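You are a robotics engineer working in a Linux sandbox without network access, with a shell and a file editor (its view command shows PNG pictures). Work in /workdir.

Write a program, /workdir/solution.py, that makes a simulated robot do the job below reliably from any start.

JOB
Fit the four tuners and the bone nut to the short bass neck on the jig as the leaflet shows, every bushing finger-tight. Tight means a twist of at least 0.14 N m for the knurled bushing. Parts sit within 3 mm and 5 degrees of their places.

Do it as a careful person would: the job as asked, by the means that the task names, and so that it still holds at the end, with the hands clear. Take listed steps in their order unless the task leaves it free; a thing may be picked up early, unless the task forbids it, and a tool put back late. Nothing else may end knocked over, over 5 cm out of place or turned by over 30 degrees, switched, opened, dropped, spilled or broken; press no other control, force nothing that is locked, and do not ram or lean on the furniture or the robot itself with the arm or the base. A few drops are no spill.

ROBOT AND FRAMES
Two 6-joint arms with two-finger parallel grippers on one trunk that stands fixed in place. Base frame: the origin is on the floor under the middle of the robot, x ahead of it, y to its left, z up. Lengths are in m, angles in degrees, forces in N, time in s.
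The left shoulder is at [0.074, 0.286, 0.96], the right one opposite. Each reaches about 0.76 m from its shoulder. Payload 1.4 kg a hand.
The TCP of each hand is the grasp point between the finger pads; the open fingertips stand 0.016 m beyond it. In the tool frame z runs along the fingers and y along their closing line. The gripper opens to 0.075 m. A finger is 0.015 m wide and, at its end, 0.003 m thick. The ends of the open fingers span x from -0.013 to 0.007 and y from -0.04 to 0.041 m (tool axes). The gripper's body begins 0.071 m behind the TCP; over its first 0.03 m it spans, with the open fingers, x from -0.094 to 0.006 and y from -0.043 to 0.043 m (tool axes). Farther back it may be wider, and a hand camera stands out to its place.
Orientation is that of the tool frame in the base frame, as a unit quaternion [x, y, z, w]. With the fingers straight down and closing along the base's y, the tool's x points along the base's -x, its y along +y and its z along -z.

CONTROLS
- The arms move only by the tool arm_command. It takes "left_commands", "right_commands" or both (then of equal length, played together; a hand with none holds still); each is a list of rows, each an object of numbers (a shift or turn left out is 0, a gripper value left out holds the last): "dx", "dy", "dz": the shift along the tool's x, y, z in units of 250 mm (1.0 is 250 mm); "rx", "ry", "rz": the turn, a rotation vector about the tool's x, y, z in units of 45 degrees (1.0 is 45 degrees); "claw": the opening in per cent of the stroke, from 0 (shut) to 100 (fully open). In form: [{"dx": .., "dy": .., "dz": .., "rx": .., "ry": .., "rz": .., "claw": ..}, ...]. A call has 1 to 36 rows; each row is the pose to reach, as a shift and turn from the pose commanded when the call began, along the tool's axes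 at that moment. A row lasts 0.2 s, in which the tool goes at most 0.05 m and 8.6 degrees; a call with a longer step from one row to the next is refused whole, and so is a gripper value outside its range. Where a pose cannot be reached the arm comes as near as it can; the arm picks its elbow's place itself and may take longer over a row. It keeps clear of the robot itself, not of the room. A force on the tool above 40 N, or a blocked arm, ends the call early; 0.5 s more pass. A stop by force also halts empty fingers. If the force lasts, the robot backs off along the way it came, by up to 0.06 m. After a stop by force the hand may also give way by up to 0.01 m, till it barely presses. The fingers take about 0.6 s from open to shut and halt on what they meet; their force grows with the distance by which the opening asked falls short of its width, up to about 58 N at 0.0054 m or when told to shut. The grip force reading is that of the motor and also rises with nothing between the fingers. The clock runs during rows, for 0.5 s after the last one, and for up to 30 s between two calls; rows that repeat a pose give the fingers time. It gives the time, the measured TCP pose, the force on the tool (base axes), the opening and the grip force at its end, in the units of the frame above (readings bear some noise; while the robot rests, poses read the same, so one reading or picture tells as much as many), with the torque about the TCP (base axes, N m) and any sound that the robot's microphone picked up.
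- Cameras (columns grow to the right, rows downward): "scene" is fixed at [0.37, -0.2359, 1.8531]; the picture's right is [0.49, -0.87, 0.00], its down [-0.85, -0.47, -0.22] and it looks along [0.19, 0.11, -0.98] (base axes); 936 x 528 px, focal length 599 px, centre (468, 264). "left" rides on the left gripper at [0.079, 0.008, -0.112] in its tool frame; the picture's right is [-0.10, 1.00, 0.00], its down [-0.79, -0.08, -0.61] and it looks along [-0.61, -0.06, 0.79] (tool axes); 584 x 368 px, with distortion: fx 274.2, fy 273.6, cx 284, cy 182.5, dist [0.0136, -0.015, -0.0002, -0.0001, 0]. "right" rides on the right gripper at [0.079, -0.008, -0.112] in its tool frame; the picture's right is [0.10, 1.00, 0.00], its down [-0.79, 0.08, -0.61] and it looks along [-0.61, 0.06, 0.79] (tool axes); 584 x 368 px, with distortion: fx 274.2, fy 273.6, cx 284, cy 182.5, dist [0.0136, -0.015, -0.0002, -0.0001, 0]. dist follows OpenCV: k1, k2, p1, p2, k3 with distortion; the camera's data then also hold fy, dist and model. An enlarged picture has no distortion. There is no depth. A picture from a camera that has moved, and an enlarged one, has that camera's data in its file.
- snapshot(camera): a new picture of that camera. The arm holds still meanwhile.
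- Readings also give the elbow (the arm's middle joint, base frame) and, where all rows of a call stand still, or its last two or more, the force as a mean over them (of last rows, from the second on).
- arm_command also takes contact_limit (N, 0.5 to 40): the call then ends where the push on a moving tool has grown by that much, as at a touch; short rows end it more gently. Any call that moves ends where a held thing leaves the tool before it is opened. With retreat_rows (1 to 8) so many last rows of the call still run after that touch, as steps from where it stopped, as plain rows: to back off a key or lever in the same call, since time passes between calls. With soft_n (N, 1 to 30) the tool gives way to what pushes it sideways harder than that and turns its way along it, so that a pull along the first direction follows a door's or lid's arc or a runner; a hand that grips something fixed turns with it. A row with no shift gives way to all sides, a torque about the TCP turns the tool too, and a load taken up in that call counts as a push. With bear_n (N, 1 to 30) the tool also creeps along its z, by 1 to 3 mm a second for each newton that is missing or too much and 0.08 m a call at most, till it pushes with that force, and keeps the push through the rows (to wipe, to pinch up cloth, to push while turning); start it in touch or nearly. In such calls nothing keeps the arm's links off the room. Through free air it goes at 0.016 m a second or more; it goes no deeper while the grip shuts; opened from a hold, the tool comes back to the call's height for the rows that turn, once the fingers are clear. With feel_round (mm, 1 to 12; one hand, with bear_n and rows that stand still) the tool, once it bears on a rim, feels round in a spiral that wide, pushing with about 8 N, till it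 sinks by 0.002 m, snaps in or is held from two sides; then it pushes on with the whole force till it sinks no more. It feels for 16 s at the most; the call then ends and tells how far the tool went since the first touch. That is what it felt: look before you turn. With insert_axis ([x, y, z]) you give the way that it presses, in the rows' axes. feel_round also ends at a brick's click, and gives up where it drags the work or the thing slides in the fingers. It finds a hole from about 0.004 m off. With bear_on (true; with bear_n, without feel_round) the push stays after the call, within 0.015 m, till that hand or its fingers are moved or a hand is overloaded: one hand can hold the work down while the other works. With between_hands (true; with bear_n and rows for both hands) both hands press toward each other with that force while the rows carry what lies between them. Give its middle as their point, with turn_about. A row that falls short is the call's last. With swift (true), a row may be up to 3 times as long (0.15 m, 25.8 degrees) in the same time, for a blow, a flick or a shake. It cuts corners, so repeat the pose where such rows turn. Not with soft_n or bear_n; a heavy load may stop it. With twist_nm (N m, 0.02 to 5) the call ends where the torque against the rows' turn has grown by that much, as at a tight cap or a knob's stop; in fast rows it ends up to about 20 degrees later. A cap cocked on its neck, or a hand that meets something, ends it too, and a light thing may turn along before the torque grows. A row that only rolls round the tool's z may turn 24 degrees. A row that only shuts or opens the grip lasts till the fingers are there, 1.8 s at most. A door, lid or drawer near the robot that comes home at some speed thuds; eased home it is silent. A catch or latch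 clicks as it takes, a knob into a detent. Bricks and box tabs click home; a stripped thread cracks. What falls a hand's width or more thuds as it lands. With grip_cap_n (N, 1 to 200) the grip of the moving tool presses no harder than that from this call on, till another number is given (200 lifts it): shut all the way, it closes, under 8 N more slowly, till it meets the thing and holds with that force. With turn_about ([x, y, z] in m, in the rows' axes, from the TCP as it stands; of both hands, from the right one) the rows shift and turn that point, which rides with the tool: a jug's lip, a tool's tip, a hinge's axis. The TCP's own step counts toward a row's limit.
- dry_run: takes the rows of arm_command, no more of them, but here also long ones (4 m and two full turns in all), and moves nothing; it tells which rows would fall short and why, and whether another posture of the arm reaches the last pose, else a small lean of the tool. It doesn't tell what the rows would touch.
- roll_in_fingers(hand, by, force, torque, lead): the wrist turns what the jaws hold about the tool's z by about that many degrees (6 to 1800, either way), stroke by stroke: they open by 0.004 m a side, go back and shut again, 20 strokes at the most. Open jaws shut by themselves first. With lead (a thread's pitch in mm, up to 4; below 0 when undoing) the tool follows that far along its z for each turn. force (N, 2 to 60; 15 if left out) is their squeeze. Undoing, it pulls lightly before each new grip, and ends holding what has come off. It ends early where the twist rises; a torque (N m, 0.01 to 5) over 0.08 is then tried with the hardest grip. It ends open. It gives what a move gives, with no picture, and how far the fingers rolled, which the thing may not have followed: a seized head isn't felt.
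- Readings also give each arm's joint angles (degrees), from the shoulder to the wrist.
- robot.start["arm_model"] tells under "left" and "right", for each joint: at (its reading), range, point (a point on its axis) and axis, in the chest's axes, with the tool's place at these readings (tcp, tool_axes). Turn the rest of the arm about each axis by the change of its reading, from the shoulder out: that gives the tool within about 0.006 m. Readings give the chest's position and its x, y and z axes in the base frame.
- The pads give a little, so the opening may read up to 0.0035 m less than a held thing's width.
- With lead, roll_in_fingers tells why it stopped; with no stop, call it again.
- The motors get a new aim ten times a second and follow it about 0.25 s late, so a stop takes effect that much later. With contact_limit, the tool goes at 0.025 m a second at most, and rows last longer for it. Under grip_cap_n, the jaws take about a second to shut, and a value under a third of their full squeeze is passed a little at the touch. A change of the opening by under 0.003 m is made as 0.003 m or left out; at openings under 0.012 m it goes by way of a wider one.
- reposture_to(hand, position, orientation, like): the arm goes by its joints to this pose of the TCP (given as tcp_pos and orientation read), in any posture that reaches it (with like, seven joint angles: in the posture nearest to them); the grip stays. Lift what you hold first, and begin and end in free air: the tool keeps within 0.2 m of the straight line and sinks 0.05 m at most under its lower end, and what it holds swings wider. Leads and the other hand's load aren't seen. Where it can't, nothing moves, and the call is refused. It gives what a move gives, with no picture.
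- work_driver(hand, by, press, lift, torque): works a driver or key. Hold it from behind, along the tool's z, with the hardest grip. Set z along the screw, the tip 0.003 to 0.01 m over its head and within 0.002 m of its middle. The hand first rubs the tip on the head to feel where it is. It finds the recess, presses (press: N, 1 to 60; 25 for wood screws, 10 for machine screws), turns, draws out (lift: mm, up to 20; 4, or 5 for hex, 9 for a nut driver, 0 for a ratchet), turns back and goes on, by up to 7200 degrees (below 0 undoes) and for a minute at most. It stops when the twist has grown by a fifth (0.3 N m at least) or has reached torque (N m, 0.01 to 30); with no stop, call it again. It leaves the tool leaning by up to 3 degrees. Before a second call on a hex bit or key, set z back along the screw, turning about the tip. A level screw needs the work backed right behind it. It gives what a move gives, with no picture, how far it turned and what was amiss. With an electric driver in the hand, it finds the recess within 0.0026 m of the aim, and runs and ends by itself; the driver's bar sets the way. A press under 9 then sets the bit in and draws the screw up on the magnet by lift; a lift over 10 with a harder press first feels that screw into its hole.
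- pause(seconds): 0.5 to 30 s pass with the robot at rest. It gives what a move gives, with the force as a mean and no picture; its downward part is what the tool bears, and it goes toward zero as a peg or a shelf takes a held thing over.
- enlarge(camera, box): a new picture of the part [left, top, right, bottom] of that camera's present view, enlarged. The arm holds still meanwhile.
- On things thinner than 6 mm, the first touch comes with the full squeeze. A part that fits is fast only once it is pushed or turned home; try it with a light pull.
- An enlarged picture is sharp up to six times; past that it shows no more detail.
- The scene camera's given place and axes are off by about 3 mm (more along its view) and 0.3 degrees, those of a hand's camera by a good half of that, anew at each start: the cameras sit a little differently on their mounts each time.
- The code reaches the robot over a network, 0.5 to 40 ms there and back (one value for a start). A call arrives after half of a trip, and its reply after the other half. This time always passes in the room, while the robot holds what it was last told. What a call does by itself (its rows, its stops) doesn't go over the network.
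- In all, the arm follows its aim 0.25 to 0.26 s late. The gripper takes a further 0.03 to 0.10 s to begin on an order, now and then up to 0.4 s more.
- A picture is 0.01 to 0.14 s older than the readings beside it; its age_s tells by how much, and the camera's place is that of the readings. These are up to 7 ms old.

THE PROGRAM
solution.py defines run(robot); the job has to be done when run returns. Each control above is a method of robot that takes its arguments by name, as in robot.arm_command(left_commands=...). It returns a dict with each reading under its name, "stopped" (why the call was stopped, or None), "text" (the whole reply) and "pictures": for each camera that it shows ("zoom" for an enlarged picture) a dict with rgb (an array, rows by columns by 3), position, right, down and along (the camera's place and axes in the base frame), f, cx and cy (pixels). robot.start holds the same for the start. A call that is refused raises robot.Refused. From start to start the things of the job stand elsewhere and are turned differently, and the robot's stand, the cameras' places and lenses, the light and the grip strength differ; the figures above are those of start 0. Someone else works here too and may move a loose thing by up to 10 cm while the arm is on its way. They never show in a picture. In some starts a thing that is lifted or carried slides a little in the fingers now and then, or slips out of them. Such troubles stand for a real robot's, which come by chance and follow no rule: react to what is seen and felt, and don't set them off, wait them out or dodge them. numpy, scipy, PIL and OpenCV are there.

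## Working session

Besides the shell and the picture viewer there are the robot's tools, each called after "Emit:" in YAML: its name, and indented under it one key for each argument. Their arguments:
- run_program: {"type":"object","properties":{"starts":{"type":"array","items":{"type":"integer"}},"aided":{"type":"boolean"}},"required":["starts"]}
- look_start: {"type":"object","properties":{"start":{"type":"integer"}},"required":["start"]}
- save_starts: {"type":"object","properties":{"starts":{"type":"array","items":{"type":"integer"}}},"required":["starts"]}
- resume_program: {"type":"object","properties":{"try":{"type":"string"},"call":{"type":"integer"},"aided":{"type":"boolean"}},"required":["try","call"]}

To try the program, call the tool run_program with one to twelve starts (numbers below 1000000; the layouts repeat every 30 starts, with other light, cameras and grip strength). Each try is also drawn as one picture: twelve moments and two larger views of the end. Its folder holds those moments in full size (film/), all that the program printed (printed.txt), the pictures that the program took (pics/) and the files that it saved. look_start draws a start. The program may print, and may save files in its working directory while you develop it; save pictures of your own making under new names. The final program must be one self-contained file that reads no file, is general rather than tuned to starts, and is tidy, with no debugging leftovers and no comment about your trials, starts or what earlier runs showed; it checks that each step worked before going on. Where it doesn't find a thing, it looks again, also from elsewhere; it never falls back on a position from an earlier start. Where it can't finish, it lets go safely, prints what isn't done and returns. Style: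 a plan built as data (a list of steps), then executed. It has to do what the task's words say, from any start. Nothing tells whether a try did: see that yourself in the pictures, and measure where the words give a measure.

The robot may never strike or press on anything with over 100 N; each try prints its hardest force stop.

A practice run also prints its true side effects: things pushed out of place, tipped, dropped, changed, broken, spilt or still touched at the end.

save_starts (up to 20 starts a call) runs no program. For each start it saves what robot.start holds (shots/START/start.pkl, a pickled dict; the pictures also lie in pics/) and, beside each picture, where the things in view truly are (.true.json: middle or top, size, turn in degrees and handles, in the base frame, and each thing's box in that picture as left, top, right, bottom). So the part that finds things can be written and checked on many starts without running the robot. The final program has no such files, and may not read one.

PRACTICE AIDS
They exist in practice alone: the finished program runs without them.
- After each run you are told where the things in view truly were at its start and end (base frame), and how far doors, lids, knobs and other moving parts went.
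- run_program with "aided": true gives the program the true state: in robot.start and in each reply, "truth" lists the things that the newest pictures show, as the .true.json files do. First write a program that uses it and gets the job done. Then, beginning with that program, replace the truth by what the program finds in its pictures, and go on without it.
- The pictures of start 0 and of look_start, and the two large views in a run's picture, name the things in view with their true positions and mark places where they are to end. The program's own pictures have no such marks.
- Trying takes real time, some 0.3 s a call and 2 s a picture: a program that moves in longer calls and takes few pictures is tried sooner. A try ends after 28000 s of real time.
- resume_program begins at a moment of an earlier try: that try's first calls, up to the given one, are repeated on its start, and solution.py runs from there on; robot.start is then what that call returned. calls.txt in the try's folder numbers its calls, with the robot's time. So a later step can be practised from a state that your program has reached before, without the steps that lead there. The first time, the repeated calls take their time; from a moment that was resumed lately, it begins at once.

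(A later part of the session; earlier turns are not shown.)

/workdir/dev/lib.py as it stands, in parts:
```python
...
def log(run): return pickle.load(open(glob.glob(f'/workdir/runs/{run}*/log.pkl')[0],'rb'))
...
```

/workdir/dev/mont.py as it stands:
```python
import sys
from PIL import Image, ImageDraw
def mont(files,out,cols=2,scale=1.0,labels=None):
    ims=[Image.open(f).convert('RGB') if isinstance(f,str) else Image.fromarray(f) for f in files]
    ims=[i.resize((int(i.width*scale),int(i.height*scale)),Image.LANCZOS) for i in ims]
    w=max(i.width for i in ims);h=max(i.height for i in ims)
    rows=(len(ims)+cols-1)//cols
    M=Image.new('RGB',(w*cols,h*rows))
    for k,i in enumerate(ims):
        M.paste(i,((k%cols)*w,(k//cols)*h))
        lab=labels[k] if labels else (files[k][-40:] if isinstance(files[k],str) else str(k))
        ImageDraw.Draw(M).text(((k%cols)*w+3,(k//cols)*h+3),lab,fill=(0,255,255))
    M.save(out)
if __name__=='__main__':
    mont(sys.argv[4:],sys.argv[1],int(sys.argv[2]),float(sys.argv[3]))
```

```bash
cd /workdir; cat src/50_grips.py src/60_moves.py src/65_neck.py src/70_rings.py
```

```text
# ---------------------------------------------------------------- choosing how to take a part

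PAD = np.array([2.0, 0.0, 10.3]) * MM
YAW_STEP = 6
YAWS, LEANS = np.arange(0, 360, YAW_STEP), np.arange(0, 66, 4)


@dataclasses.dataclass
class Handling:
    """How a kind of part is held; lengths are in mm."""
    width: float      # between the pads
    opening: float    # of the fingers on their way to it
    corners: tuple    # heights of the fingers' lowest corner above its base
    period: int       # the turn after which it looks the same
    tilt: float       # how far it may lean when it is fitted
    force: float      # of the grip
    mass: float = 0.0


HANDLING = {
    "tuner": Handling(11.8, 34, (20, 25), 360, 0, 40, 0.06),
    "washer": Handling(24.0, 37, (-3.5,), YAW_STEP, 16, 20),
    "bushing": Handling(20.3, 36, (2.0,), YAW_STEP, 12, 20),
    "nut": Handling(4.8, 22, (4.5,), 180, 12, 30),
}


def pinch(yaw, lean, corner):
    """The hand's pose in a part's frame, with the pads on its upright axis."""
    height = corner + 4 * (np.sin(lean * DEG) + np.cos(lean * DEG))
    return hand_pose((0, 0, height * MM), yaw, lean) @ shift(*-PAD)


def strain(q):
    """The cost of a posture near the joints' limits."""
    if room(q) < 1:
        return np.inf
    margins = np.minimum(q - LIMITS[0], LIMITS[1] - q)
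    return np.sum((1 - margins / np.array([15, 15, 24, 15, 20, 15])).clip(0) ** 2 * 4)


@dataclasses.dataclass
class Leg:
    """One carry: the grip in the part's frame, where the part goes, and how much it then leans."""
    cost: float
    arm: Arm = None
    grip: np.ndarray = None
    goal: np.ndarray = None
    tilt: float = 0.0
    last: bool = True
    width: float = 0.0


class Planner:
    """Finds a grip with which an arm can take a part and fit it, or else a place to set it down first."""

    def __init__(self, cell, part):
        self.cell, self.part, self.handling = cell, part, HANDLING[part.kind]
        self.reliefs = [cell.relief(margin, part) for margin in (0.002, 0.006, 0.012)]
        self.grips = np.array(list(itertools.product(LEANS, self.handling.corners)))
        self.usable = np.where((YAWS % 180 == 0) | (part.kind != "nut"), 0, np.inf)[:, None]

    def costs(self, arm, pose):
        """The cost of each heading and grip of the hand for the part at that pose."""
        costs = np.full((len(YAWS), len(self.grips)), np.inf)
        if np.linalg.norm((pose[:3, 3] - shoulder(arm.side))[:2]) > 0.76:
            return costs
        skin = hand_skin(self.handling.opening * MM)
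        for (i, yaw), (j, (lean, corner)) in itertools.product(enumerate(YAWS), enumerate(self.grips)):
            hand = pose @ pinch(yaw, lean, corner)
            q = joints_for(arm.side, hand)
            if room(q) > -10:
                cost = strain(arm.solve(hand, 1))
                if cost < np.inf:
                    points = apply(hand, skin)
                    tight = [relief.headroom(points) < 0.5 * MM for relief in self.reliefs]
                    cost += np.inf if tight[0] else 1.5 * tight[1] + 0.4 * tight[2]
                costs[i, j] = cost + 0.01 * lean + 0.1 * (corner - self.handling.corners[0])
        return costs

    def pair(self, start, end, tilt):
        """For each turn of the part between two tables: the least cost, and the entries that give it."""
        lean, corner = np.abs(self.grips[:, None] - self.grips).T
        change = np.where((lean <= tilt) & (corner == 0), 1.5 * lean / max(tilt, 1), np.inf)
        best = []
        for turned in range(len(YAWS)):
            total = start[:, :, None] + change + np.roll(end, -turned, 0)[:, None]
            best.append((total.min(), *np.unravel_index(total.argmin(), total.shape)))
        return best

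    def spots(self, first, second):
        """Free places on the bench, the likeliest for a handover between those arms first."""
        jig = self.cell.jig.place
        x, y = np.meshgrid(np.arange(-0.265, -0.07, 0.01) + jig[0], np.arange(-0.4, jig[1] + 0.13, 0.01))
        places = np.stack([x.ravel(), y.ravel(), np.full(x.size, BENCH)], 1)
        relief = self.reliefs[0]
        free = MM * cv2.distanceTransform(np.uint8(relief.heights == 0), cv2.DIST_L2, 3)[tuple(relief.cells(places).T)]
        rank = 0.1 * np.linalg.norm(places - self.part.place, axis=1) - free.clip(0, 0.045) + 9 * (free < 0.022)
        for arm in (first, second):
            rank += (np.linalg.norm((places - shoulder(arm.side))[:, :2], axis=1) - 0.48).clip(0)
        for _ in range(8):
            place = places[rank.argmin()]
            rank[np.linalg.norm(places - place, axis=1) < 0.05] = 99
            yield standing(*place[:2])

    def leg(self, goal):
        """The next carry that brings the part toward its goal."""
        arms, alike = self.cell.arms, range(0, len(YAWS), self.handling.period // YAW_STEP)
        takes, fits = ([self.costs(arm, pose) + self.usable for arm in arms] for pose in (self.part.pose, goal))
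        best = Leg(np.inf)
        for arm, take, fit in zip(arms, takes, fits):
            pairs = self.pair(take, fit, self.handling.tilt)
            for turned in alike:
                cost, i, j, k = pairs[turned]
                if cost < best.cost:
                    best = Leg(cost, arm, pinch(YAWS[i], *self.grips[j]), goal @ turn("z", YAWS[turned]),
                               self.grips[k, 0] - self.grips[j, 0])
        first, second = (int(np.argmin([table.min() for table in tables])) for tables in (takes, fits))
        least = takes[first].min() + fits[second].min() + 3.0
        for spot in self.spots(arms[first], arms[second]):
            if best.cost < least + 1.2:
                break
            there = {side: self.costs(arms[side], spot) for side in {first, second}}
            back = np.array(self.pair(fits[second], there[second], self.handling.tilt))[:, 0]
            for turned, (cost, i, j, _) in enumerate(self.pair(takes[first], there[first], 0)):
                cost += np.roll(back, -turned)[alike].min() + 3.0
                pose = spot @ turn("z", YAWS[turned])
                if cost < best.cost and self.reliefs[1].headroom(Thing(self.part.kind, pose).skin()) > -MM:
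                    best = Leg(cost, arms[first], pinch(YAWS[i], *self.grips[j]), pose, 0, False)
        if best.cost == np.inf:
            raise Setback(f"no arm can take the {self.part.kind} where it has to go")
        return best
# ---------------------------------------------------------------- taking and placing

def raised(pose, height):
    return shift(z=height) @ pose


def take(cell, arm, part, grip):
    """Closes the fingers on a loose part and lifts it."""
    handling = HANDLING[part.kind]
    loose = spread(2, 0, 0, 3 * (handling.period > YAW_STEP))
    cell.travel(arm, arm.solve(raised(part.pose @ grip, 0.045)), width=handling.opening * MM)
    if cell.refit(arm, [cell.look(arm)], part, loose) < 0.3:
        raise Setback(f"the {part.kind} is not where it was")
    arm.line(raised(part.pose @ grip, 0.005))
    cell.refit(arm, [cell.look(arm)], part, loose / 2)
    arm.settle(part.pose @ grip, spread(1.5, 0.8, 1.2, 1.5), PAD)
    arm.fingers(0, 6, grip_cap_n=handling.force)
    if not -4 < arm.width / MM - handling.width < 1.5:
        raise Setback(f"the fingers missed the {part.kind}")
    cell.loose.remove(part)
    arm.hold(part, handling.mass)
    arm.line(raised(arm.pose(), 0.02))


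def inspect(cell, arm, anchors=None):
    """Looks where the hand is, and how the part sits in it."""
    part = arm.held
    turns = 3 * (HANDLING[part.kind].period > YAW_STEP)
    if cell.refit(arm, [cell.look(arm, anchors)], part, spread(1, 2, 2, turns)) < 0.25:
        raise Setback(f"the {part.kind} is not seen in the fingers")


def hand_for(arm, leg, height, lead=0.0):
    """The hand's pose that has the held part that high over its goal, and further out by lead."""
    across = (leg.goal @ leg.grip)[:3, 1]
    outward = (leg.goal[:3, 3] - shoulder(arm.side)) * [1, 1, 0]
    move = np.r_[lead * outward / np.linalg.norm(outward) + [0, 0, height], -leg.tilt * DEG * across]
    hand = motion(move, leg.goal[:3, 3]) @ leg.goal @ inverse(arm.grip)
    return hand


def aim(cell, arm, leg, entry, tolerance, anchors=None):
    """Brings the held part to just over the height at which it enters its place."""
    cell.travel(arm, arm.solve(hand_for(arm, leg, entry + 0.022)))
    inspect(cell, arm, anchors)
    arm.line(hand_for(arm, leg, entry + 0.006))
    for _ in range(3):
        inspect(cell, arm, anchors)
        target, base = hand_for(arm, leg, entry + 0.004, 0.001), arm.grip[:3, 3]
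        if np.abs(arm.miss(target, base) / tolerance).max() < 1.3:
            return
        arm.settle(target, tolerance, base)


def press(arm, depth, push=0.005):
    """Lowers the hand by the shoulder, which then pushes as if to go that much further."""
    start = arm.aim.copy()
    start[1] = max(start[1], arm.aim_for(arm.q, 1)[1])
    arm.send([start + arm.dip(share * (depth + push)) for share in np.linspace(0, 1, 6)])


def let_go(arm, width):
    arm.load = NO_LOAD
    arm.send([arm.aim_for(arm.q, 0)], hold=1)
    arm.fingers(width * MM)
    part, arm.held = arm.held, None
    return part


def set_down(cell, arm, leg):
    """Puts the held part down on the bench."""
    cell.travel(arm, arm.solve(hand_for(arm, leg, 0.02)))
    inspect(cell, arm)
    arm.line(hand_for(arm, leg, 0.004))
    press(arm, arm.held.place[2] - leg.goal[2, 3], 0.002)
    part = let_go(arm, HANDLING[arm.held.kind].opening)
    part.pose = standing(*part.place[:2], heading(part.pose), leg.goal[2, 3] - BENCH)
    cell.loose.append(part)
    arm.line(raised(arm.pose(), 0.035))


def fetch(cell, kind, goal):
    """Has an arm take a loose part of that kind, in a grip with which it can be fitted at the goal."""
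    part = cell.loose_part(kind, goal)
    for _ in range(4):
        leg = Planner(cell, part).leg(goal)
        if not cell.take_turn(leg.arm):
            leg = Planner(cell, part).leg(goal)
            cell.take_turn(leg.arm)
        take(cell, leg.arm, part, leg.grip)
        if leg.last:
            return leg.arm, leg
        set_down(cell, leg.arm, leg)
    raise Setback(f"no grip was found for the {kind}")


def fit_tuner(cell, index):
    goal = cell.jig.pose @ shift(0, -PITCH * MM * index, BOARD * MM)
    arm, leg = fetch(cell, "tuner", goal)
    anchors = list(cell.fitted.values())
    for _ in range(4):
        aim(cell, arm, leg, (RIM - BOARD) * MM, spread(0.6, 2, 1.2, 1.0), anchors)
        press(arm, arm.held.place[2] - goal[2, 3])
        inspect(cell, arm, anchors)
        if arm.held.place[2] - goal[2, 3] < 0.003:
            break
        arm.line(raised(arm.pose(), 0.01))
    else:
        raise Setback("the tuner does not go into its pocket")
    tuner = let_go(arm, 30)
    tuner.pose = goal
    cell.fitted["tuner", index] = tuner
    arm.line(raised(arm.pose(), 0.04))
    cell.refit(arm, [cell.look(arm)], tuner, spread(1, 1, 1, 2))
# ---------------------------------------------------------------- the neck

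NECK_MASS, NECK_MIDDLE = 0.42, np.array([NECK_AXIS - 1, -297.0, 16.0]) * MM
HEAD_MIDDLE = np.array([0.0, -1.5 * PITCH, HEAD_BACK]) * MM
OVER_TIPS, OVER_THREADS = ((top - CASE) * MM for top in (POST_TOP, THREAD_TOP))


def neck_pinch(y, cant, lean):
    """The hand's pose on the neck, in its frame, and the width between the pads (mm).

    The closing line is canted, so that the far pad bears on the fretboard's edge and the near
    pad under the round back; the hand leans along the neck.
    """
    c, s = np.cos(cant * DEG), np.sin(cant * DEG)
    width = half_width(y) * c + (FRETBOARD - SLOT_FLOOR) * s + np.hypot(half_width(y) * c, 22 * s)
    edge = shift((NECK_AXIS + half_width(y)) * MM, y * MM, FRETBOARD * MM) @ turn("y", -cant)
    depth = 6 + 0.4 * max(0, 20 - cant)
    return edge @ shift(-width / 2 * MM) @ pinch(np.copysign(90, lean), abs(lean), -depth), width


def neck_over(seat, height, roll=0.0, pitch=0.0):
    """The neck with its head that high over the seat, and rolled and pitched about the head."""
    return seat @ shift(*HEAD_MIDDLE) @ shift(z=height) @ turn("y", -roll) @ turn("x", pitch) @ shift(*-HEAD_MIDDLE)


def neck_leg(cell, neck, seat):
    """The best grip for the neck; where the arm falls short, the neck is carried rolled a little."""
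    around, own = cell.relief(0.003, neck), Relief([neck], 0.004)
    best = Leg(np.inf)
    for arm, y, cant, lean in itertools.product(cell.arms, range(-330, -265, 15), range(0, 29, 2), range(-45, 50, 10)):
        grip, width = neck_pinch(y, cant, lean)
        hand, skin = neck.pose @ grip, hand_skin(round(width + 10) * MM)
        cost = ((y - NECK_MIDDLE[1] / MM) / 30) ** 2 + (cant / 22) ** 2 + (lean / 50) ** 2
        if cost > best.cost or room(joints_for(arm.side, hand)) < -10:
            continue
        if around.headroom(apply(hand, skin)) < MM or own.headroom(apply(hand, skin[skin[:, 2] < -0.05])) < MM:
            continue
        cost += strain(arm.solve(hand, 1)) + strain(arm.solve(raised(hand, 0.07), 1))
        for roll in range(0, 15, 2):
            hands = [neck_over(seat, height, roll) @ grip for height in (OVER_TIPS + 0.01, OVER_THREADS * (roll > 2))]
            total = cost + (roll / 6) ** 2 + sum(strain(arm.solve(hand, 1)) for hand in hands) / 2
            if total < best.cost and around.headroom(apply(hands[1], skin)) > MM:
                best = Leg(total, arm, grip, seat, roll, width=width)
    if best.cost == np.inf:
        raise Setback("no arm can take the neck to the jig")
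    return best


def take_neck(cell, neck, leg):
    arm, inward = leg.arm, leg.grip[:3, 2] * [1, 0, 1]

    def short_of_grip(distance):
        return neck.pose @ shift(*(-distance * inward / np.linalg.norm(inward))) @ leg.grip

    cell.travel(arm, arm.solve(short_of_grip(0.05)), width=(leg.width + 12) * MM)
    if cell.refit(arm, [cell.look(arm)], neck, spread(1, 0, 0, 0.2)) < 0.3:
        raise Setback("the neck is not where it was")
    arm.line(short_of_grip(0.025))
    arm.settle(short_of_grip(0.025), spread(2, 3, 2, 2), PAD)
    arm.line(short_of_grip(0.003))
    cell.look(arm)
    arm.settle(short_of_grip(0), spread(1.5, 1, 1.5, 1.2), PAD)
    arm.fingers(0, 6, grip_cap_n=200)
    if abs(arm.width / MM - leg.width + 1.5) > 4:
        raise Setback("the fingers missed the neck")
    cell.loose.remove(neck)
    arm.hold(neck, NECK_MASS, NECK_MIDDLE)


def inspect_neck(cell, arm, sigma):
    views = [cell.look(arm), cell.close_up(apply(arm.held.pose, HEAD_MIDDLE))]
    if cell.refit(arm, views, arm.held, sigma) < 0.3:
        raise Setback("the neck is not seen in the fingers")


def fit_neck(cell, _):
    seat = cell.jig.pose @ shift(z=CORK_TOP * MM)
    neck = cell.loose_part("neck", seat)
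    leg = neck_leg(cell, neck, seat)
    if not cell.take_turn(leg.arm):
        leg = neck_leg(cell, neck, seat)
        cell.take_turn(leg.arm)
    arm, lying = leg.arm, neck.pose
    take_neck(cell, neck, leg)

    def hand(pose):
        return pose @ inverse(arm.grip)

    arm.line(hand(raised(lying, 0.025)))
    inspect_neck(cell, arm, spread(2, 3, 3, 1))
    arm.line(hand(raised(lying, CORK_TOP * MM + OVER_TIPS + 0.02)))
    inspect_neck(cell, arm, spread(1, 1, 1.5, 0.5))
    arm.line(hand(neck_over(seat, OVER_TIPS + 0.02, leg.tilt)))
    for height in (0.012, 0.008, 0.008):
        inspect_neck(cell, arm, spread(1, 1, 1, 0.3))
        target = hand(neck_over(seat, OVER_TIPS + height, leg.tilt, 1.5))
        arm.line(target)
        arm.settle(target, spread(1.0, 3, 1.2, 0.5), apply(arm.grip, HEAD_MIDDLE))
    inspect_neck(cell, arm, spread(1, 1, 1, 0.3))
    arm.line(hand(neck_over(seat, OVER_THREADS, leg.tilt, 1.5)), pace=0.15)
    inspect_neck(cell, arm, spread(1, 1, 1.5, 0.5))
    if leg.tilt <= 2:
        arm.line(hand(neck_over(seat, 0)), pace=0.15)
        inspect_neck(cell, arm, spread(1, 1, 1.5, 0.5))
    let_go(arm, leg.width + 14)
    neck.pose, cell.fitted["neck", 0] = seat, neck
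    inward = (seat @ leg.grip)[:3, 2] * [1, 0, 1]
    arm.line(shift(*(-0.05 * inward / np.linalg.norm(inward))) @ arm.pose())
    cell.refit(arm, [cell.look(arm)], neck, spread(1, 3, 1, 0.5))
# ---------------------------------------------------------------- washers and bushings

FACE, TIPS, THREADS = CORK_TOP + HEAD_FACE, BOARD + POST_TOP, BOARD + THREAD_TOP


def on_post(cell, index, height):
    return cell.jig.pose @ shift(0, -PITCH * MM * index, height * MM)


def thread_on(cell, kind, index, height):
    """Takes a ring and lowers it over a post, down to that height."""
    arm, leg = fetch(cell, kind, on_post(cell, index, height))
    anchors = list(cell.fitted.values())
    for _ in range(3):
        aim(cell, arm, leg, (TIPS - height) * MM, spread(1.0, 2, 2, 3), anchors)
        arm.line(hand_for(arm, leg, 0.002), pace=0.15)
        press(arm, arm.held.place[2] - leg.goal[2, 3], 0.002)
        inspect(cell, arm, anchors)
        if arm.held.place[2] < BENCH + (TIPS - 7) * MM:
            return arm, leg
        arm.line(raised(arm.pose(), 0.008))
    raise Setback(f"the {kind} does not go over its post")


def fit_washer(cell, index):
    arm, leg = thread_on(cell, "washer", index, FACE + 5)
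    washer = let_go(arm, 34)
    washer.pose, cell.fitted["washer", index] = on_post(cell, index, FACE), washer
    arm.line(raised(arm.pose(), 0.035))
    cell.refit(arm, [cell.look(arm)], washer, spread(0.3, 2, 1, 0))


def sweep(cell, arm, bushing):
    """The lean at which the hand can swing furthest round a post, and the headings that it passes."""
    planner = Planner(cell, bushing)
    costs, best = np.roll(planner.costs(arm, bushing.pose), len(YAWS) // 2, 0), (0, [])
    for (lean, _), column in zip(planner.grips, costs.T):
        for free, run in itertools.groupby(zip(YAWS - 180, column), lambda entry: entry[1] < 3.5):
            yaws = [yaw for yaw, _ in run]
            if free and len(yaws) > len(best[1]):
                best = lean, yaws[::-1]
    return best
```

```bash
cd /workdir; cat dev/dbg.py dev/e4.py dev/mock.py dev/show.py dev/lib.py dev/build.py
```

```text
import pickle, time, copy, os, traceback
np.set_printoptions(linewidth=200, suppress=True, precision=1)
LOG = []
class Spy:
    def __init__(s, robot):
        s.r, s.n, s.t, s.truth, s.start, s.Refused, s.last = robot, 0, 0.0, None, robot.start, robot.Refused, robot.start
    def __getattr__(s, name):
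        def call(**k):
            s.n += 1
            r = getattr(s.r, name)(**k)
            if "time_s" in r: s.t = r["time_s"]; s.last = r
            if r.get("truth"): s.truth = r["truth"]
            t = r.get("text", "")
            if r.get("stopped") or "sound" in t.lower() or "heard" in t.lower():
                P("  !", r.get("stopped"), [l for l in t.split("\n") if "sound" in l.lower() or "heard" in l.lower()])
            return r
        return call
SPY = None
def P(*a):
    print("[%d %.0fs]" % (SPY.n, SPY.t), *a, flush=True, file=OUT)
OUT = None
def six(g): return np.r_[g[:3] / MM, g[3:] / DEG]
def pack(view):
    return dict(jpg=cv2.imencode(".jpg", view.rgb, [1, 95])[1], pose=view.pose.copy(), focal=view.focal, centre=view.centre, bend=view.bend)
def state(cell):
    ids = {id(t): k for k, t in cell.fitted.items()}
    return dict(loose=[(t.kind, t.pose.copy()) for t in cell.loose], fitted={k: t.pose.copy() for k, t in cell.fitted.items()},
        walls=[(t.kind, t.pose.copy()) for t in cell.walls],
        arms=[dict({k: copy.deepcopy(v) for k, v in a.__dict__.items() if k not in ("robot", "held")}, held=a.held and a.held.kind) for a in cell.arms])
def restore(cell, st):
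    cell.loose = [Thing(*t) for t in st["loose"]]; cell.walls = [Thing(*t) for t in st["walls"]]
    cell.fitted = {k: Thing(k[0], p) for k, p in st["fitted"].items()}
    for a, d in zip(cell.arms, st["arms"]):
        a.__dict__.update(copy.deepcopy(d))
        if a.held: a.held = Thing(a.held, a.pose() @ a.grip)
def note(cell, tag, arm=None, view=None, **k):
    LOG.append(dict(tag=tag, n=SPY.n, t=SPY.t, arm=arm and arm.name, view=view and pack(view), state=state(cell), truth=SPY.truth, **k))
SENDS = []
def dump(): pickle.dump(LOG, open("log.pkl", "wb")); pickle.dump(SENDS, open("sends.pkl", "wb"))
_send = Arm.send
def send(self, aims, width=None, hold=2, pace=1.0, **k):
    import sys
    d = dict(n=SPY.n + 1, side=self.side, q0=self.q.copy(), aim0=self.aim.copy(), aims=np.array(aims), load=self.load, held=self.held and self.held.kind, by=[sys._getframe(i).f_code.co_name for i in (1, 2, 3)], bias=self.bias.copy(), pace=pace, hold=hold)
    _send(self, aims, width, hold, pace, **k)
    SENDS.append(dict(d, q1=self.q.copy(), width=self.width, force=SPY.last[self.name + "_ft_force"], moment=SPY.last[self.name + "_moment"]))
Arm.send = send
def resume(robot, table):
    """table: [(run, call)]; picks the entry whose joint readings match the start."""
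    cell = begin(robot)
    if os.getcwd().startswith("/tmp/mock"): return None
    import glob
    best = None
    for run, n in table:
        L = pickle.load(open(glob.glob("/workdir/runs/%s*/log.pkl" % run)[0], "rb")); e = [e for e in L if e["n"] == n][-1]
        d = max(np.abs(d["q"] - a.q).max() for d, a in zip(e["state"]["arms"], cell.arms)) + abs(e["t"] - robot.start["time_s"])
        if best is None or d < best[0]: best = d, run, n, e
    d, run, n, e = best
    restore(cell, e.get("after", e["state"])); SPY.n = n
    for a in cell.arms: a.read(robot.start)
    cell.scene = View(robot.snapshot(camera="scene")["pictures"]["scene"]); SPY.n += 1
    P("resumed", run, n, "off %.2f" % d); return cell
_look, _refit, _close_up, _settle, _learn = Cell.look, Cell.refit, Cell.close_up, Arm.settle, Arm.learn
_Fit = Fit.__init__
LASTFIT = []
def fit_init(self, *a, **k):
    _Fit(self, *a, **k); LASTFIT[:] = [self]
Fit.__init__ = fit_init
def look(self, arm, *a, **k):
    before, t0, hv = arm.pose() , time.process_time(), self.hand_view
    seen = []
    self.hand_view = lambda arm: seen.append(hv(arm)) or seen[0]
    try:
        view = _look(self, arm, *a, **k)
    finally:
        del self.hand_view
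        f = LASTFIT[0]
        P("look", arm.name[0], six(gap(arm.pose(), before)), "q %.2f n %d cpu %.1f" % (f.quality, f.count, time.process_time() - t0))
        note(self, "look", arm, seen[0])
    return view
def refit(self, arm, views, thing, *a, **k):
    before = thing.pose
    q = _refit(self, arm, views, thing, *a, **k)
    P(" refit", thing.kind, six(gap(thing.pose, before)), "q %.2f n %d" % (q, LASTFIT[0].count))
    if LOG and LOG[-1]["n"] == SPY.n: LOG[-1]["after"] = state(self)
    return q
def close_up(self, place):
    view = _close_up(self, place); note(self, "zoom", None, view); return view
def settle(self, target, tolerance, point=(0, 0, 0), *a, **k):
    n, m = SPY.n, self.miss(target, point)
    ok = _settle(self, target, tolerance, point, *a, **k)
    P(" settle", six(m), "->", six(self.miss(target, point)), SPY.n - n, "steps", "" if ok else "FAILED")
    return ok
Cell.look, Cell.refit, Cell.close_up, Arm.settle = look, refit, close_up, settle
def begin(robot):
    global SPY, OUT
    SPY = Spy(robot); OUT = None if os.getcwd().startswith("/tmp/mock") else open("log.txt", "w")
    return Cell(SPY)
_leg, _fingers, _press = Planner.leg, Arm.fingers, press
def leg(self, goal):
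    t0 = time.process_time(); l = _leg(self, goal)
    def d(T): return "%.0f,%.0f y%.0f l%.0f" % (T[0, 3] / MM, T[1, 3] / MM, np.arctan2(-T[0, 1], T[1, 1]) / DEG, 180 - slant(T))
    P("LEG", self.part.kind, l.arm.name, d(self.part.pose @ l.grip), "->", d(l.goal @ l.grip), "tilt", l.tilt, "last" if l.last else "stage", "cost %.1f cpu %.1f" % (l.cost, time.process_time() - t0))
    return l
def fingers(self, width, *a, **k):
    self.mock_width = MOCKW[0]
    _fingers(self, width, *a, **k); P(" fingers %.1f -> %.1f  %.0f N" % (width / MM, self.width / MM, SPY.last[self.name + "_grip_force"]))
def press(arm, *a, **k):
    b = arm.pose(); _press(arm, *a, **k); P(" press", six(gap(arm.pose(), b)), "of %.1f" % (a[0] / MM), "F", SPY.last[arm.name + "_ft_force"], "part", arm.held and (arm.held.place - [0, 0, BENCH]) / MM)
MOCKW = [0]
_take = take
def take(cell, arm, part, grip):
    MOCKW[0] = HANDLING[part.kind].width * MM
    return _take(cell, arm, part, grip)
Planner.leg, Arm.fingers = leg, fingers

_neck_leg = neck_leg
def neck_leg(cell, neck, seat):
    t0 = time.process_time(); l = _neck_leg(cell, neck, seat); g = l.grip; MOCKW[0] = l.width * MM
    P("LEG neck", l.arm.name, "y %.0f cant %.0f lean %.0f roll %d width %.1f cost %.1f cpu %.1f" % (apply(g, PAD)[1] / MM, np.arctan2(g[0, 2], -g[2, 2]) / DEG, np.arcsin(g[1, 2]) / DEG, l.tilt, l.width, l.cost, time.process_time() - t0))
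    return l
_inspect_neck = inspect_neck
def inspect_neck(cell, arm, sigma):
    _inspect_neck(cell, arm, sigma)
    seat = cell.jig.pose @ shift(z=CORK_TOP * MM) @ shift(*HEAD_MIDDLE)
    P("  head", six(gap(arm.held.pose @ shift(*HEAD_MIDDLE), seat)), "w %.1f" % (arm.width / MM), "F", SPY.last[arm.name + "_ft_force"], "lag", arm.aim - arm.q)
def run(robot):
    cell = resume(robot, [("012_start1", 173), ("012_start0", 231)])
    try:
        if cell is None:
            cell = begin(robot); cell.survey(); cell.take_turn(cell.arms[0])
            cell.loose = [t for t in cell.loose if t.kind != "tuner"]
            for i in range(4): cell.fitted["tuner", i] = Thing("tuner", cell.jig.pose @ shift(0, -.045 * i, .018))
        fit_neck(cell, 0); note(cell, "step")
        for i in range(4):
            P("STEP washer", i); note(cell, "step"); fit_washer(cell, i)
        P("STEP bushing", 0); note(cell, "step")
        arm, leg = thread_on(cell, "bushing", 0, THREADS - 3)
        b = let_go(arm, 32); b.pose = on_post(cell, 0, THREADS); cell.fitted["bushing", 0] = b
        arm.line(raised(arm.pose(), 0.025))
        cell.refit(arm, [cell.look(arm)], b, spread(0.3, 4, 1, 0))
        P("sweep", sweep(cell, arm, b))
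        note(cell, "step"); P("END")
    except Exception:
        traceback.print_exc()
    dump()
"""Kinematic mock: perfect looks, ideal friction. usage: mock.py start..."""
import sys,pickle,os,numpy as np,time
G={'__name__':'sol'};exec(compile(open('/workdir/solution.py').read(),'/workdir/solution.py','exec'),G)
globals().update({k:v for k,v in G.items() if not k.startswith('__')})
class Robot:
    Refused=RuntimeError
    def __init__(s,n):
        s.start=pickle.load(open(f'/workdir/shots/{n}/start.pkl','rb'));s.r=dict(s.start,stopped=None,text='');s.aim={};s.t=0;s.n=n
    def put(s,h,q):
        side=1 if h=='right' else -1
        s.r[h+'_joint angles']=np.insert(q,2,0);s.r[h+'_tcp_pos']=chain(side,q)[0][:3,3];s.r['time_s']=s.t
    def reposture_to(s,hand,like,**k):
        s.aim[hand]=np.delete(like,2);s.put(hand,s.aim[hand]);s.t+=2;return dict(s.r)
    def arm_command(s,**k):
        for h in('left','right'):
            rows=k.get(h+'_commands')
            if not rows: continue
            assert len(rows)<=36
            side=1 if h=='right' else -1;T0=chain(side,s.aim[h])[0];q=np.delete(s.r[h+'_joint angles'],2);A=[a for a in CELL[0].arms if a.name==h][0]
            for r in rows:
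                T=T0@motion(np.array([r[a] for a in('dx','dy','dz','rx','ry','rz')])*np.repeat([.25,45*DEG],3),np.zeros(3))
                aim=s.aim[h]=joints_for(side,T);s.t+=.2
                for _ in range(2): q=np.clip(q,aim-(A.aim_for(q,1)-q),aim-(A.aim_for(q,-1)-q))
                if 'claw' in r: s.r[h+'_grip_width']=max(r['claw']*.00075,getattr(A,'mock_width',0) if r['claw']<1 else 0)
            s.put(h,q)
        s.t+=.5;return dict(s.r)
    def pause(s,seconds): s.t+=seconds;return dict(s.r)
CELL=[]
def survey(self):
    CELL[:]=[self]
    for a in self.arms: self.park(a)
    if self.walls: return
    L=pickle.load(open(f'/workdir/dev/layouts.pkl','rb'))[self.robot.r.n if hasattr(self.robot.r,'n') else self.robot.n]
    self.loose=[Thing(*t) for t in L if t[0]!='jig'];self.fitted['jig',0]=[Thing(*t) for t in L if t[0]=='jig'][0]
    rightmost=min(t.skin()[:,1].min() for t in self.things)
    self.walls=[Thing('rear',self.jig.pose),Thing('side',standing(self.jig.place[0],rightmost-.05))]
def look(self,arm,*a,**k): arm.mount=np.eye(4)
Cell.survey=survey;Cell.look=look;Cell.refit=lambda *a,**k:0.9;Cell.close_up=lambda *a:None
if os.path.exists('/workdir/dev/mock_extra.py'): exec(open('/workdir/dev/mock_extra.py').read())
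os.makedirs('/tmp/mock',exist_ok=True);os.chdir('/tmp/mock')
for n in sys.argv[1:]:
    t0=time.time();R=Robot(int(n));G['run'](R);print('mock',n,'sim %.0f s, cpu %.0f s'%(R.t,time.time()-t0))
"""show.py RUN cols k crop|- bare calls..."""
from lib import *
L=log(sys.argv[1]);cols=int(sys.argv[2]);k=int(sys.argv[3]);crop=None if sys.argv[4]=='-' else list(map(int,sys.argv[4].split(',')));want=list(map(int,sys.argv[6:]))
E=[e for e in L if e['view'] and e['n'] in want]
mont([shown(e,k,crop if e['arm'] else None,int(sys.argv[5])) if e['arm'] else cv2.resize(shown(e,1,None,int(sys.argv[5])),(584,330)) for e in E],'/tmp/a.png',cols,labels=[str(e['n']) for e in E])
import glob,pickle,json,time,sys
for _f in sorted(glob.glob('/workdir/src/*.py')): exec(compile(open(_f).read(),_f,'exec'))
from PIL import Image
from mont import mont
np.set_printoptions(linewidth=200,suppress=True,precision=2)
def truth(s): return json.load(open(f'/workdir/shots/{s}/pics/000_scene.true.json'))['things']
def overlay(view,things,others=(),k=1,crop=None,flip=False,spacing=4):
    im=view.rgb.clip(0,255).astype(np.uint8)
    im=cv2.resize(im,None,fx=k,fy=k,interpolation=cv2.INTER_CUBIC)
    e=Edges(view,list(things),list(others),spacing)
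    if len(e.points):
        f,c=e.offsets(np.eye(4),2)
        for p,ff,cc in zip(view.project(e.points),f,c):
            col=(0,255,0) if cc>0.3 and abs(ff)<1 else (255,0,0) if cc>0.3 else (0,80,255)
            x,y=int(p[0]*k),int(p[1]*k); im[max(y-(k>1),0):y+1,max(x-(k>1),0):x+1]=col
    if crop is not None: im=im[crop[1]*k:crop[3]*k,crop[0]*k:crop[2]*k]
    return np.ascontiguousarray(im[::-1,::-1] if flip else im)
def flat(view,z,x0,x1,y0,y1,res):
    X,Y=np.meshgrid(np.arange(x1,x0,-res),np.arange(y1,y0,-res),indexing='ij')
    return view.colours(view.project(np.stack([X,Y,np.full_like(X,z)],-1)),0.3).astype(np.uint8)
def from_truth(T):
    out=[]
    for t in T:
        c=t['centre'];n=t['name'];y=t['yaw']
        if n=='short bass neck': out.append(Thing('neck',standing(c[0],c[1],y+90)@shift(0.0175,0.2645)))
        if n=='bass tuner': out.append(Thing('tuner',standing(c[0],c[1],y+90)@shift(-0.0205)))
        if n=='washer': out.append(Thing('washer',standing(c[0],c[1],0,0.015)))
        if n=='knurled bushing': out.append(Thing('bushing',standing(c[0],c[1])))
        if n=='bone nut': out.append(Thing('nut',standing(c[0],c[1],y+90)))
    w=[t for t in out if t.kind=='washer']
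    out.append(Thing('rest',standing(*w[0].place[:2],np.degrees(np.arctan2(*(w[0].place-w[-1].place)[[1,0]]))-90)))
    return out
BENCHT=Thing('bench',standing(0.6,0))
def unpack(d):
    v=View.__new__(View);v.rgb=cv2.imdecode(d['jpg'],1);v.size=np.array(v.rgb.shape[1::-1]);v.focal,v.centre,v.bend,v.pose,v.blurred=d['focal'],d['centre'],d['bend'],d['pose'].copy(),{}
    return v
def cell_of(st):
    c=Cell.__new__(Cell);c.loose=[Thing(*t) for t in st['loose']];c.walls=[Thing(*t) for t in st['walls']];c.fitted={k:Thing(k[0],p) for k,p in st['fitted'].items()};c.arms=[]
    for d in st['arms']:
        a=Arm.__new__(Arm);a.__dict__.update(d);c.arms.append(a)
        if a.held: a.held=Thing(a.held,a.pose()@a.grip)
    return c
def log(run): return pickle.load(open(glob.glob(f'/workdir/runs/{run}*/log.pkl')[0],'rb'))
def shown(e,k=1,crop=None,bare=False):
    c=cell_of(e.get('after',e['state']));v=unpack(e['view']);T=c.things+[a.held for a in c.arms if a.held]
    for a in c.arms:
        if a.name==e['arm']: v.pose=a.pose()@a.mount
        if a.mount is not None: T+=hand_parts(a.pose(),a.width)
    return overlay(v,[] if bare else T,[GROUND],k,crop,bool(e['arm']))
import glob,sys
s=''.join(open(f).read().rstrip('\n')+'\n\n\n' for f in sorted(glob.glob('/workdir/src/*.py')))
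for extra in sys.argv[1:]: s+=open(extra).read()+'\n\n'
open('/workdir/solution.py','w').write(s.rstrip('\n')+'\n')
compile(s,'solution.py','exec');print('built',s.count('\n'),'lines')
```

```bash
cd /workdir; ls start0 start0/pics runs/016_start1 runs/013_start1; cat runs/016_start1/log.txt | tail -50
```

```text
runs/013_start1:
calls.txt
film
film.png
log.pkl
pics
printed.txt
sends.pkl
solution.py

runs/016_start1:
calls.txt
film
film.png
log.pkl
log.txt
pics
printed.txt
sends.pkl
solution.py

start0:
pics

start0/pics:
000_left.json
000_left.png
000_right.json
000_right.png
000_scene.json
000_scene.png
[174 0s] resumed 012_start1 173 off 0.79
[174 0s] LEG neck left y -300 cant 20 lean -25 roll 2 width 44.2 cost 1.2 cpu 2.9
[176 238s] look l [-0.9 -1.2 -0.6  0.1  0.1 -0. ] q 0.68 n 505 cpu 0.4
[176 238s]  refit neck [ 0.   0.1 -0.  -0.   0.   0. ] q 0.70 n 231
[178 241s]  settle [-3.2  2.3 -1.8 -0.4  0.6  0.3] -> [ 0.2  0.8 -0.4 -0.4 -0.3  0.2] 1 steps 
[180 242s] look l [ 0.3  0.3  0.  -0.  -0.1 -0. ] q 0.80 n 354 cpu 0.4
[181 244s]  settle [-3.1  1.1 -6.  -0.2  0.5  0.1] -> [-1.4  0.1 -0.7 -0.4 -0.2 -0.3] 1 steps 
[182 246s]  fingers 0.0 -> 44.7  52 N
[184 248s] look l [ 0.5  0.2  0.3  0.  -0.2 -0. ] q 0.69 n 242 cpu 0.3
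[185 248s]  refit neck [-2.8 -0.2 -3.7 -0.4  0.9 -0.1] q 0.84 n 985
[185 248s]   head [-107.7   89.6    1.3   -0.4    0.4   -2. ] w 44.7 F [0.0, -0.3, -4.8] lag [ 0.  -2.8 -1.2 -1.6 -0.2 -0.2]
[187 250s] look l [ 0.2  0.3 -0.4  0.  -0.   0. ] q 0.55 n 275 cpu 0.3
[188 250s]  refit neck [-0.4  0.6 -0.1 -0.   0.1  0.1] q 0.86 n 1008
[188 250s]   head [-101.8   90.2   63.5   -0.2   -0.8   -1.9] w 44.7 F [0.1, 1.0, -5.2] lag [ 0.2 -3.1 -1.2 -1.8  0.5 -0.2]
[190 254s] look l [ 0.8 -0.1  0.1 -0.1  0.   0. ] q 0.53 n 329 cpu 0.3
[191 254s]  refit neck [-0.2  0.1  0.   0.  -0.5  0.1] q 0.81 n 946
[191 254s]   head [ 4.6 -2.1 66.6  0.  -3.4  0. ] w 44.7 F [-7.4, 1.6, -3.3] lag [ 0.1 -0.7 -0.4 -2.7  0.3  0. ]
[194 258s]  settle [-4.2  0.8 -6.1  0.3  1.2 -0.3] -> [-0.2 -0.1  0.3  0.  -0.2 -0.1] 2 steps 
[195 258s] look l [ 0.2  0.1  0.2 -0.  -0.  -0. ] q 0.53 n 357 cpu 0.3
[196 258s]  refit neck [ 0.2 -0.9 -0.4 -0.  -0.3 -0. ] q 0.79 n 944
[196 258s]   head [ 0.7 -0.6 50.3  1.4 -2.1  0.1] w 44.7 F [-6.7, 2.2, -4.8] lag [ 0.1 -0.2 -1.6 -1.7 -0.7 -0.3]
[205 269s]  settle [-2.8  0.8 -3.9  0.1  0.4  0.2] -> [-1.5 -0.3 -0.9 -0.2 -0.6 -0.3] 8 steps FAILED
[206 269s] look l [-0.1 -0.1  0.2 -0.  -0.  -0. ] q 0.53 n 356 cpu 0.3
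[207 269s]  refit neck [ 0.2 -0.9  0.1  0.1 -0.1 -0. ] q 0.79 n 944
[207 269s]   head [ 1.7 -0.7 48.   1.8 -1.5  0.3] w 44.7 F [-2.9, 0.5, -4.8] lag [ 0.1 -2.1 -1.8 -1.3 -0.1 -0.4]
[212 276s]  settle [-7.5  1.8 -8.4  0.3  1.5 -0. ] -> [-0.5  0.1 -2.9 -0.6 -1.  -0.3] 4 steps 
[213 276s] look l [-0.  -0.   0.1 -0.  -0.  -0. ] q 0.54 n 355 cpu 0.3
[214 276s]  refit neck [-0.1  0.4 -0.2 -0.  -0.   0. ] q 0.80 n 944
[214 276s]   head [ 0.4  0.3 49.7  2.1 -1.1  0.3] w 44.7 F [-6.3, 2.1, -4.6] lag [-0.  -0.8 -0.  -2.9  0.4 -0.4]
[216 278s] look l [-0.3 -0.  -0.1  0.   0.  -0. ] q 0.51 n 344 cpu 0.3
[217 278s]  refit neck [-1.4 -0.2  3.2  0.6 -0.   0.2] q 0.77 n 946
[217 278s]   head [ 7.8 -1.6 39.4  2.2 -3.9 -0. ] w 44.7 F [6.3, -1.4, -3.3] lag [ 0.  -3.8  0.8 -4.1 -0.9 -0.4]
[219 282s] look l [ 0.3 -0.1  0.5  0.  -0.   0. ] q 0.52 n 332 cpu 0.3
[220 282s]  refit neck [-7.1  1.  18.2  3.2 -0.7  1.3] q 0.72 n 975
[220 282s]   head [ 7.2 -3.2 39.   3.8 -4.   1. ] w 44.7 F [-3.4, 1.0, -1.9] lag [-0.4  0.8 -0.9 -1.7 -2.3  0.6]
[222 285s]  fingers 58.2 -> 57.7  0 N
[224 287s] look l [-0.1  0.  -0.1  0.   0.   0. ] q 0.23 n 603 cpu 0.8
```

View /workdir/start0/pics/000_scene.png

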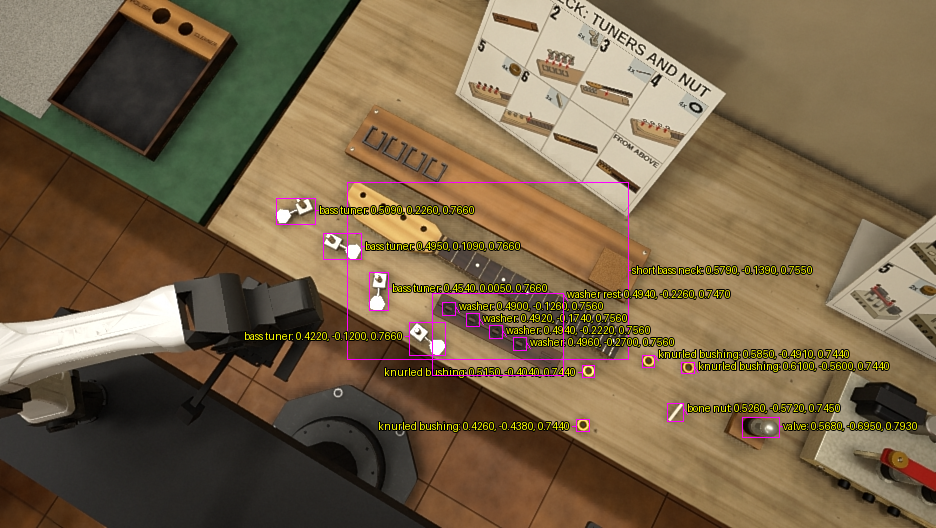

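```bash
cd /workdir; tail -8 runs/013_start1/calls.txt; tail -12 runs/013_start1/printed.txt; cd dev; python -c "
from lib import *
L=log('013_start1')
for e in L[-5:]: print(e['tag'],e['n'],e['t'],list(e['state']['fitted']), 'after' in e)
"; head -5 ../runs/016_start1/calls.txt; cat ../runs/016_start1/printed.txt | tail
```

```text
226 289.8 s arm_command
227 289.8 s snapshot
228 290.1 s enlarge
229 291.5 s arm_command
230 293.0 s arm_command
231 294.9 s arm_command
232 294.9 s snapshot
233 300.9 s arm_command
[49 284s]  refit neck [ 0.  -0.1 -0.  -0.  -0.1  0. ] q 0.82 n 942
[49 284s]   head [ 0.7  0.4 46.2  1.2 -2.2  0.2] w 44.7 F [-3.6, 1.0, -3.8] lag [ 0.1 -2.  -1.1 -2.6 -0.9 -0.4]
[51 287s] look l [-0.1 -0.1  0.1 -0.   0.   0. ] q 0.50 n 346 cpu 0.3
[52 287s]  refit neck [-0.   0.5 -0.8 -0.1 -0.1  0. ] q 0.78 n 940
[52 287s]   head [ 2.9 -0.2 26.9  1.  -2.9  0.2] w 44.7 F [0.3, -0.9, -1.6] lag [ 0.1  0.1 -0.5 -2.7  0.5 -0.5]
[54 290s] look l [-0.8 -0.1  0.6  0.  -0.1  0. ] q 0.52 n 352 cpu 0.3
[55 290s]  refit neck [ 0.4 -0.7  2.   0.3  0.2 -0.1] q 0.79 n 816
[55 290s]   head [ 0.5 -0.3  5.9  0.5 -0.3  0.3] w 44.7 F [-6.7, 1.8, -3.4] lag [-0.1 -0.2 -1.2 -1.6 -1.2 -0.1]
[57 293s]  fingers 58.2 -> 57.7  0 N
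[59 295s] look l [ 0.1  0.4 -0.3  0.1 -0.   0.1] q 0.58 n 637 cpu 0.3
[59 295s]  refit neck [ 0.4 -0.4 -2.4 -0.5  0.1 -0.1] q 0.67 n 229
[60 301s] END
zoom 52 287.3 [('jig', 0), ('tuner', 0), ('tuner', 1), ('tuner', 2), ('tuner', 3)] True
look 54 289.8 [('jig', 0), ('tuner', 0), ('tuner', 1), ('tuner', 2), ('tuner', 3)] False
zoom 55 289.8 [('jig', 0), ('tuner', 0), ('tuner', 1), ('tuner', 2), ('tuner', 3)] True
look 59 294.9 [('jig', 0), ('tuner', 0), ('tuner', 1), ('tuner', 2), ('tuner', 3), ('neck', 0)] True
step 60 300.9 [('jig', 0), ('tuner', 0), ('tuner', 1), ('tuner', 2), ('tuner', 3), ('neck', 0)] False
1 1.8 s reposture_to
2 3.8 s reposture_to
3 3.8 s snapshot
4 3.9 s enlarge
5 3.9 s enlarge
    fit_neck(cell, 0); note(cell, "step")
    ~~~~~~~~^^^^^^^^^
  File "solution.py", line 1374, in fit_neck
    cell.refit(arm, [cell.look(arm)], neck, spread(1, 3, 1, 0.5))
                     ~~~~~~~~~^^^^^
  File "solution.py", line 1493, in look
    view = _look(self, arm, *a, **k)
  File "solution.py", line 958, in look
    raise Setback(f"the {arm.name} camera does not show what it should")
<run_path>.Setback: the left camera does not show what it should
```

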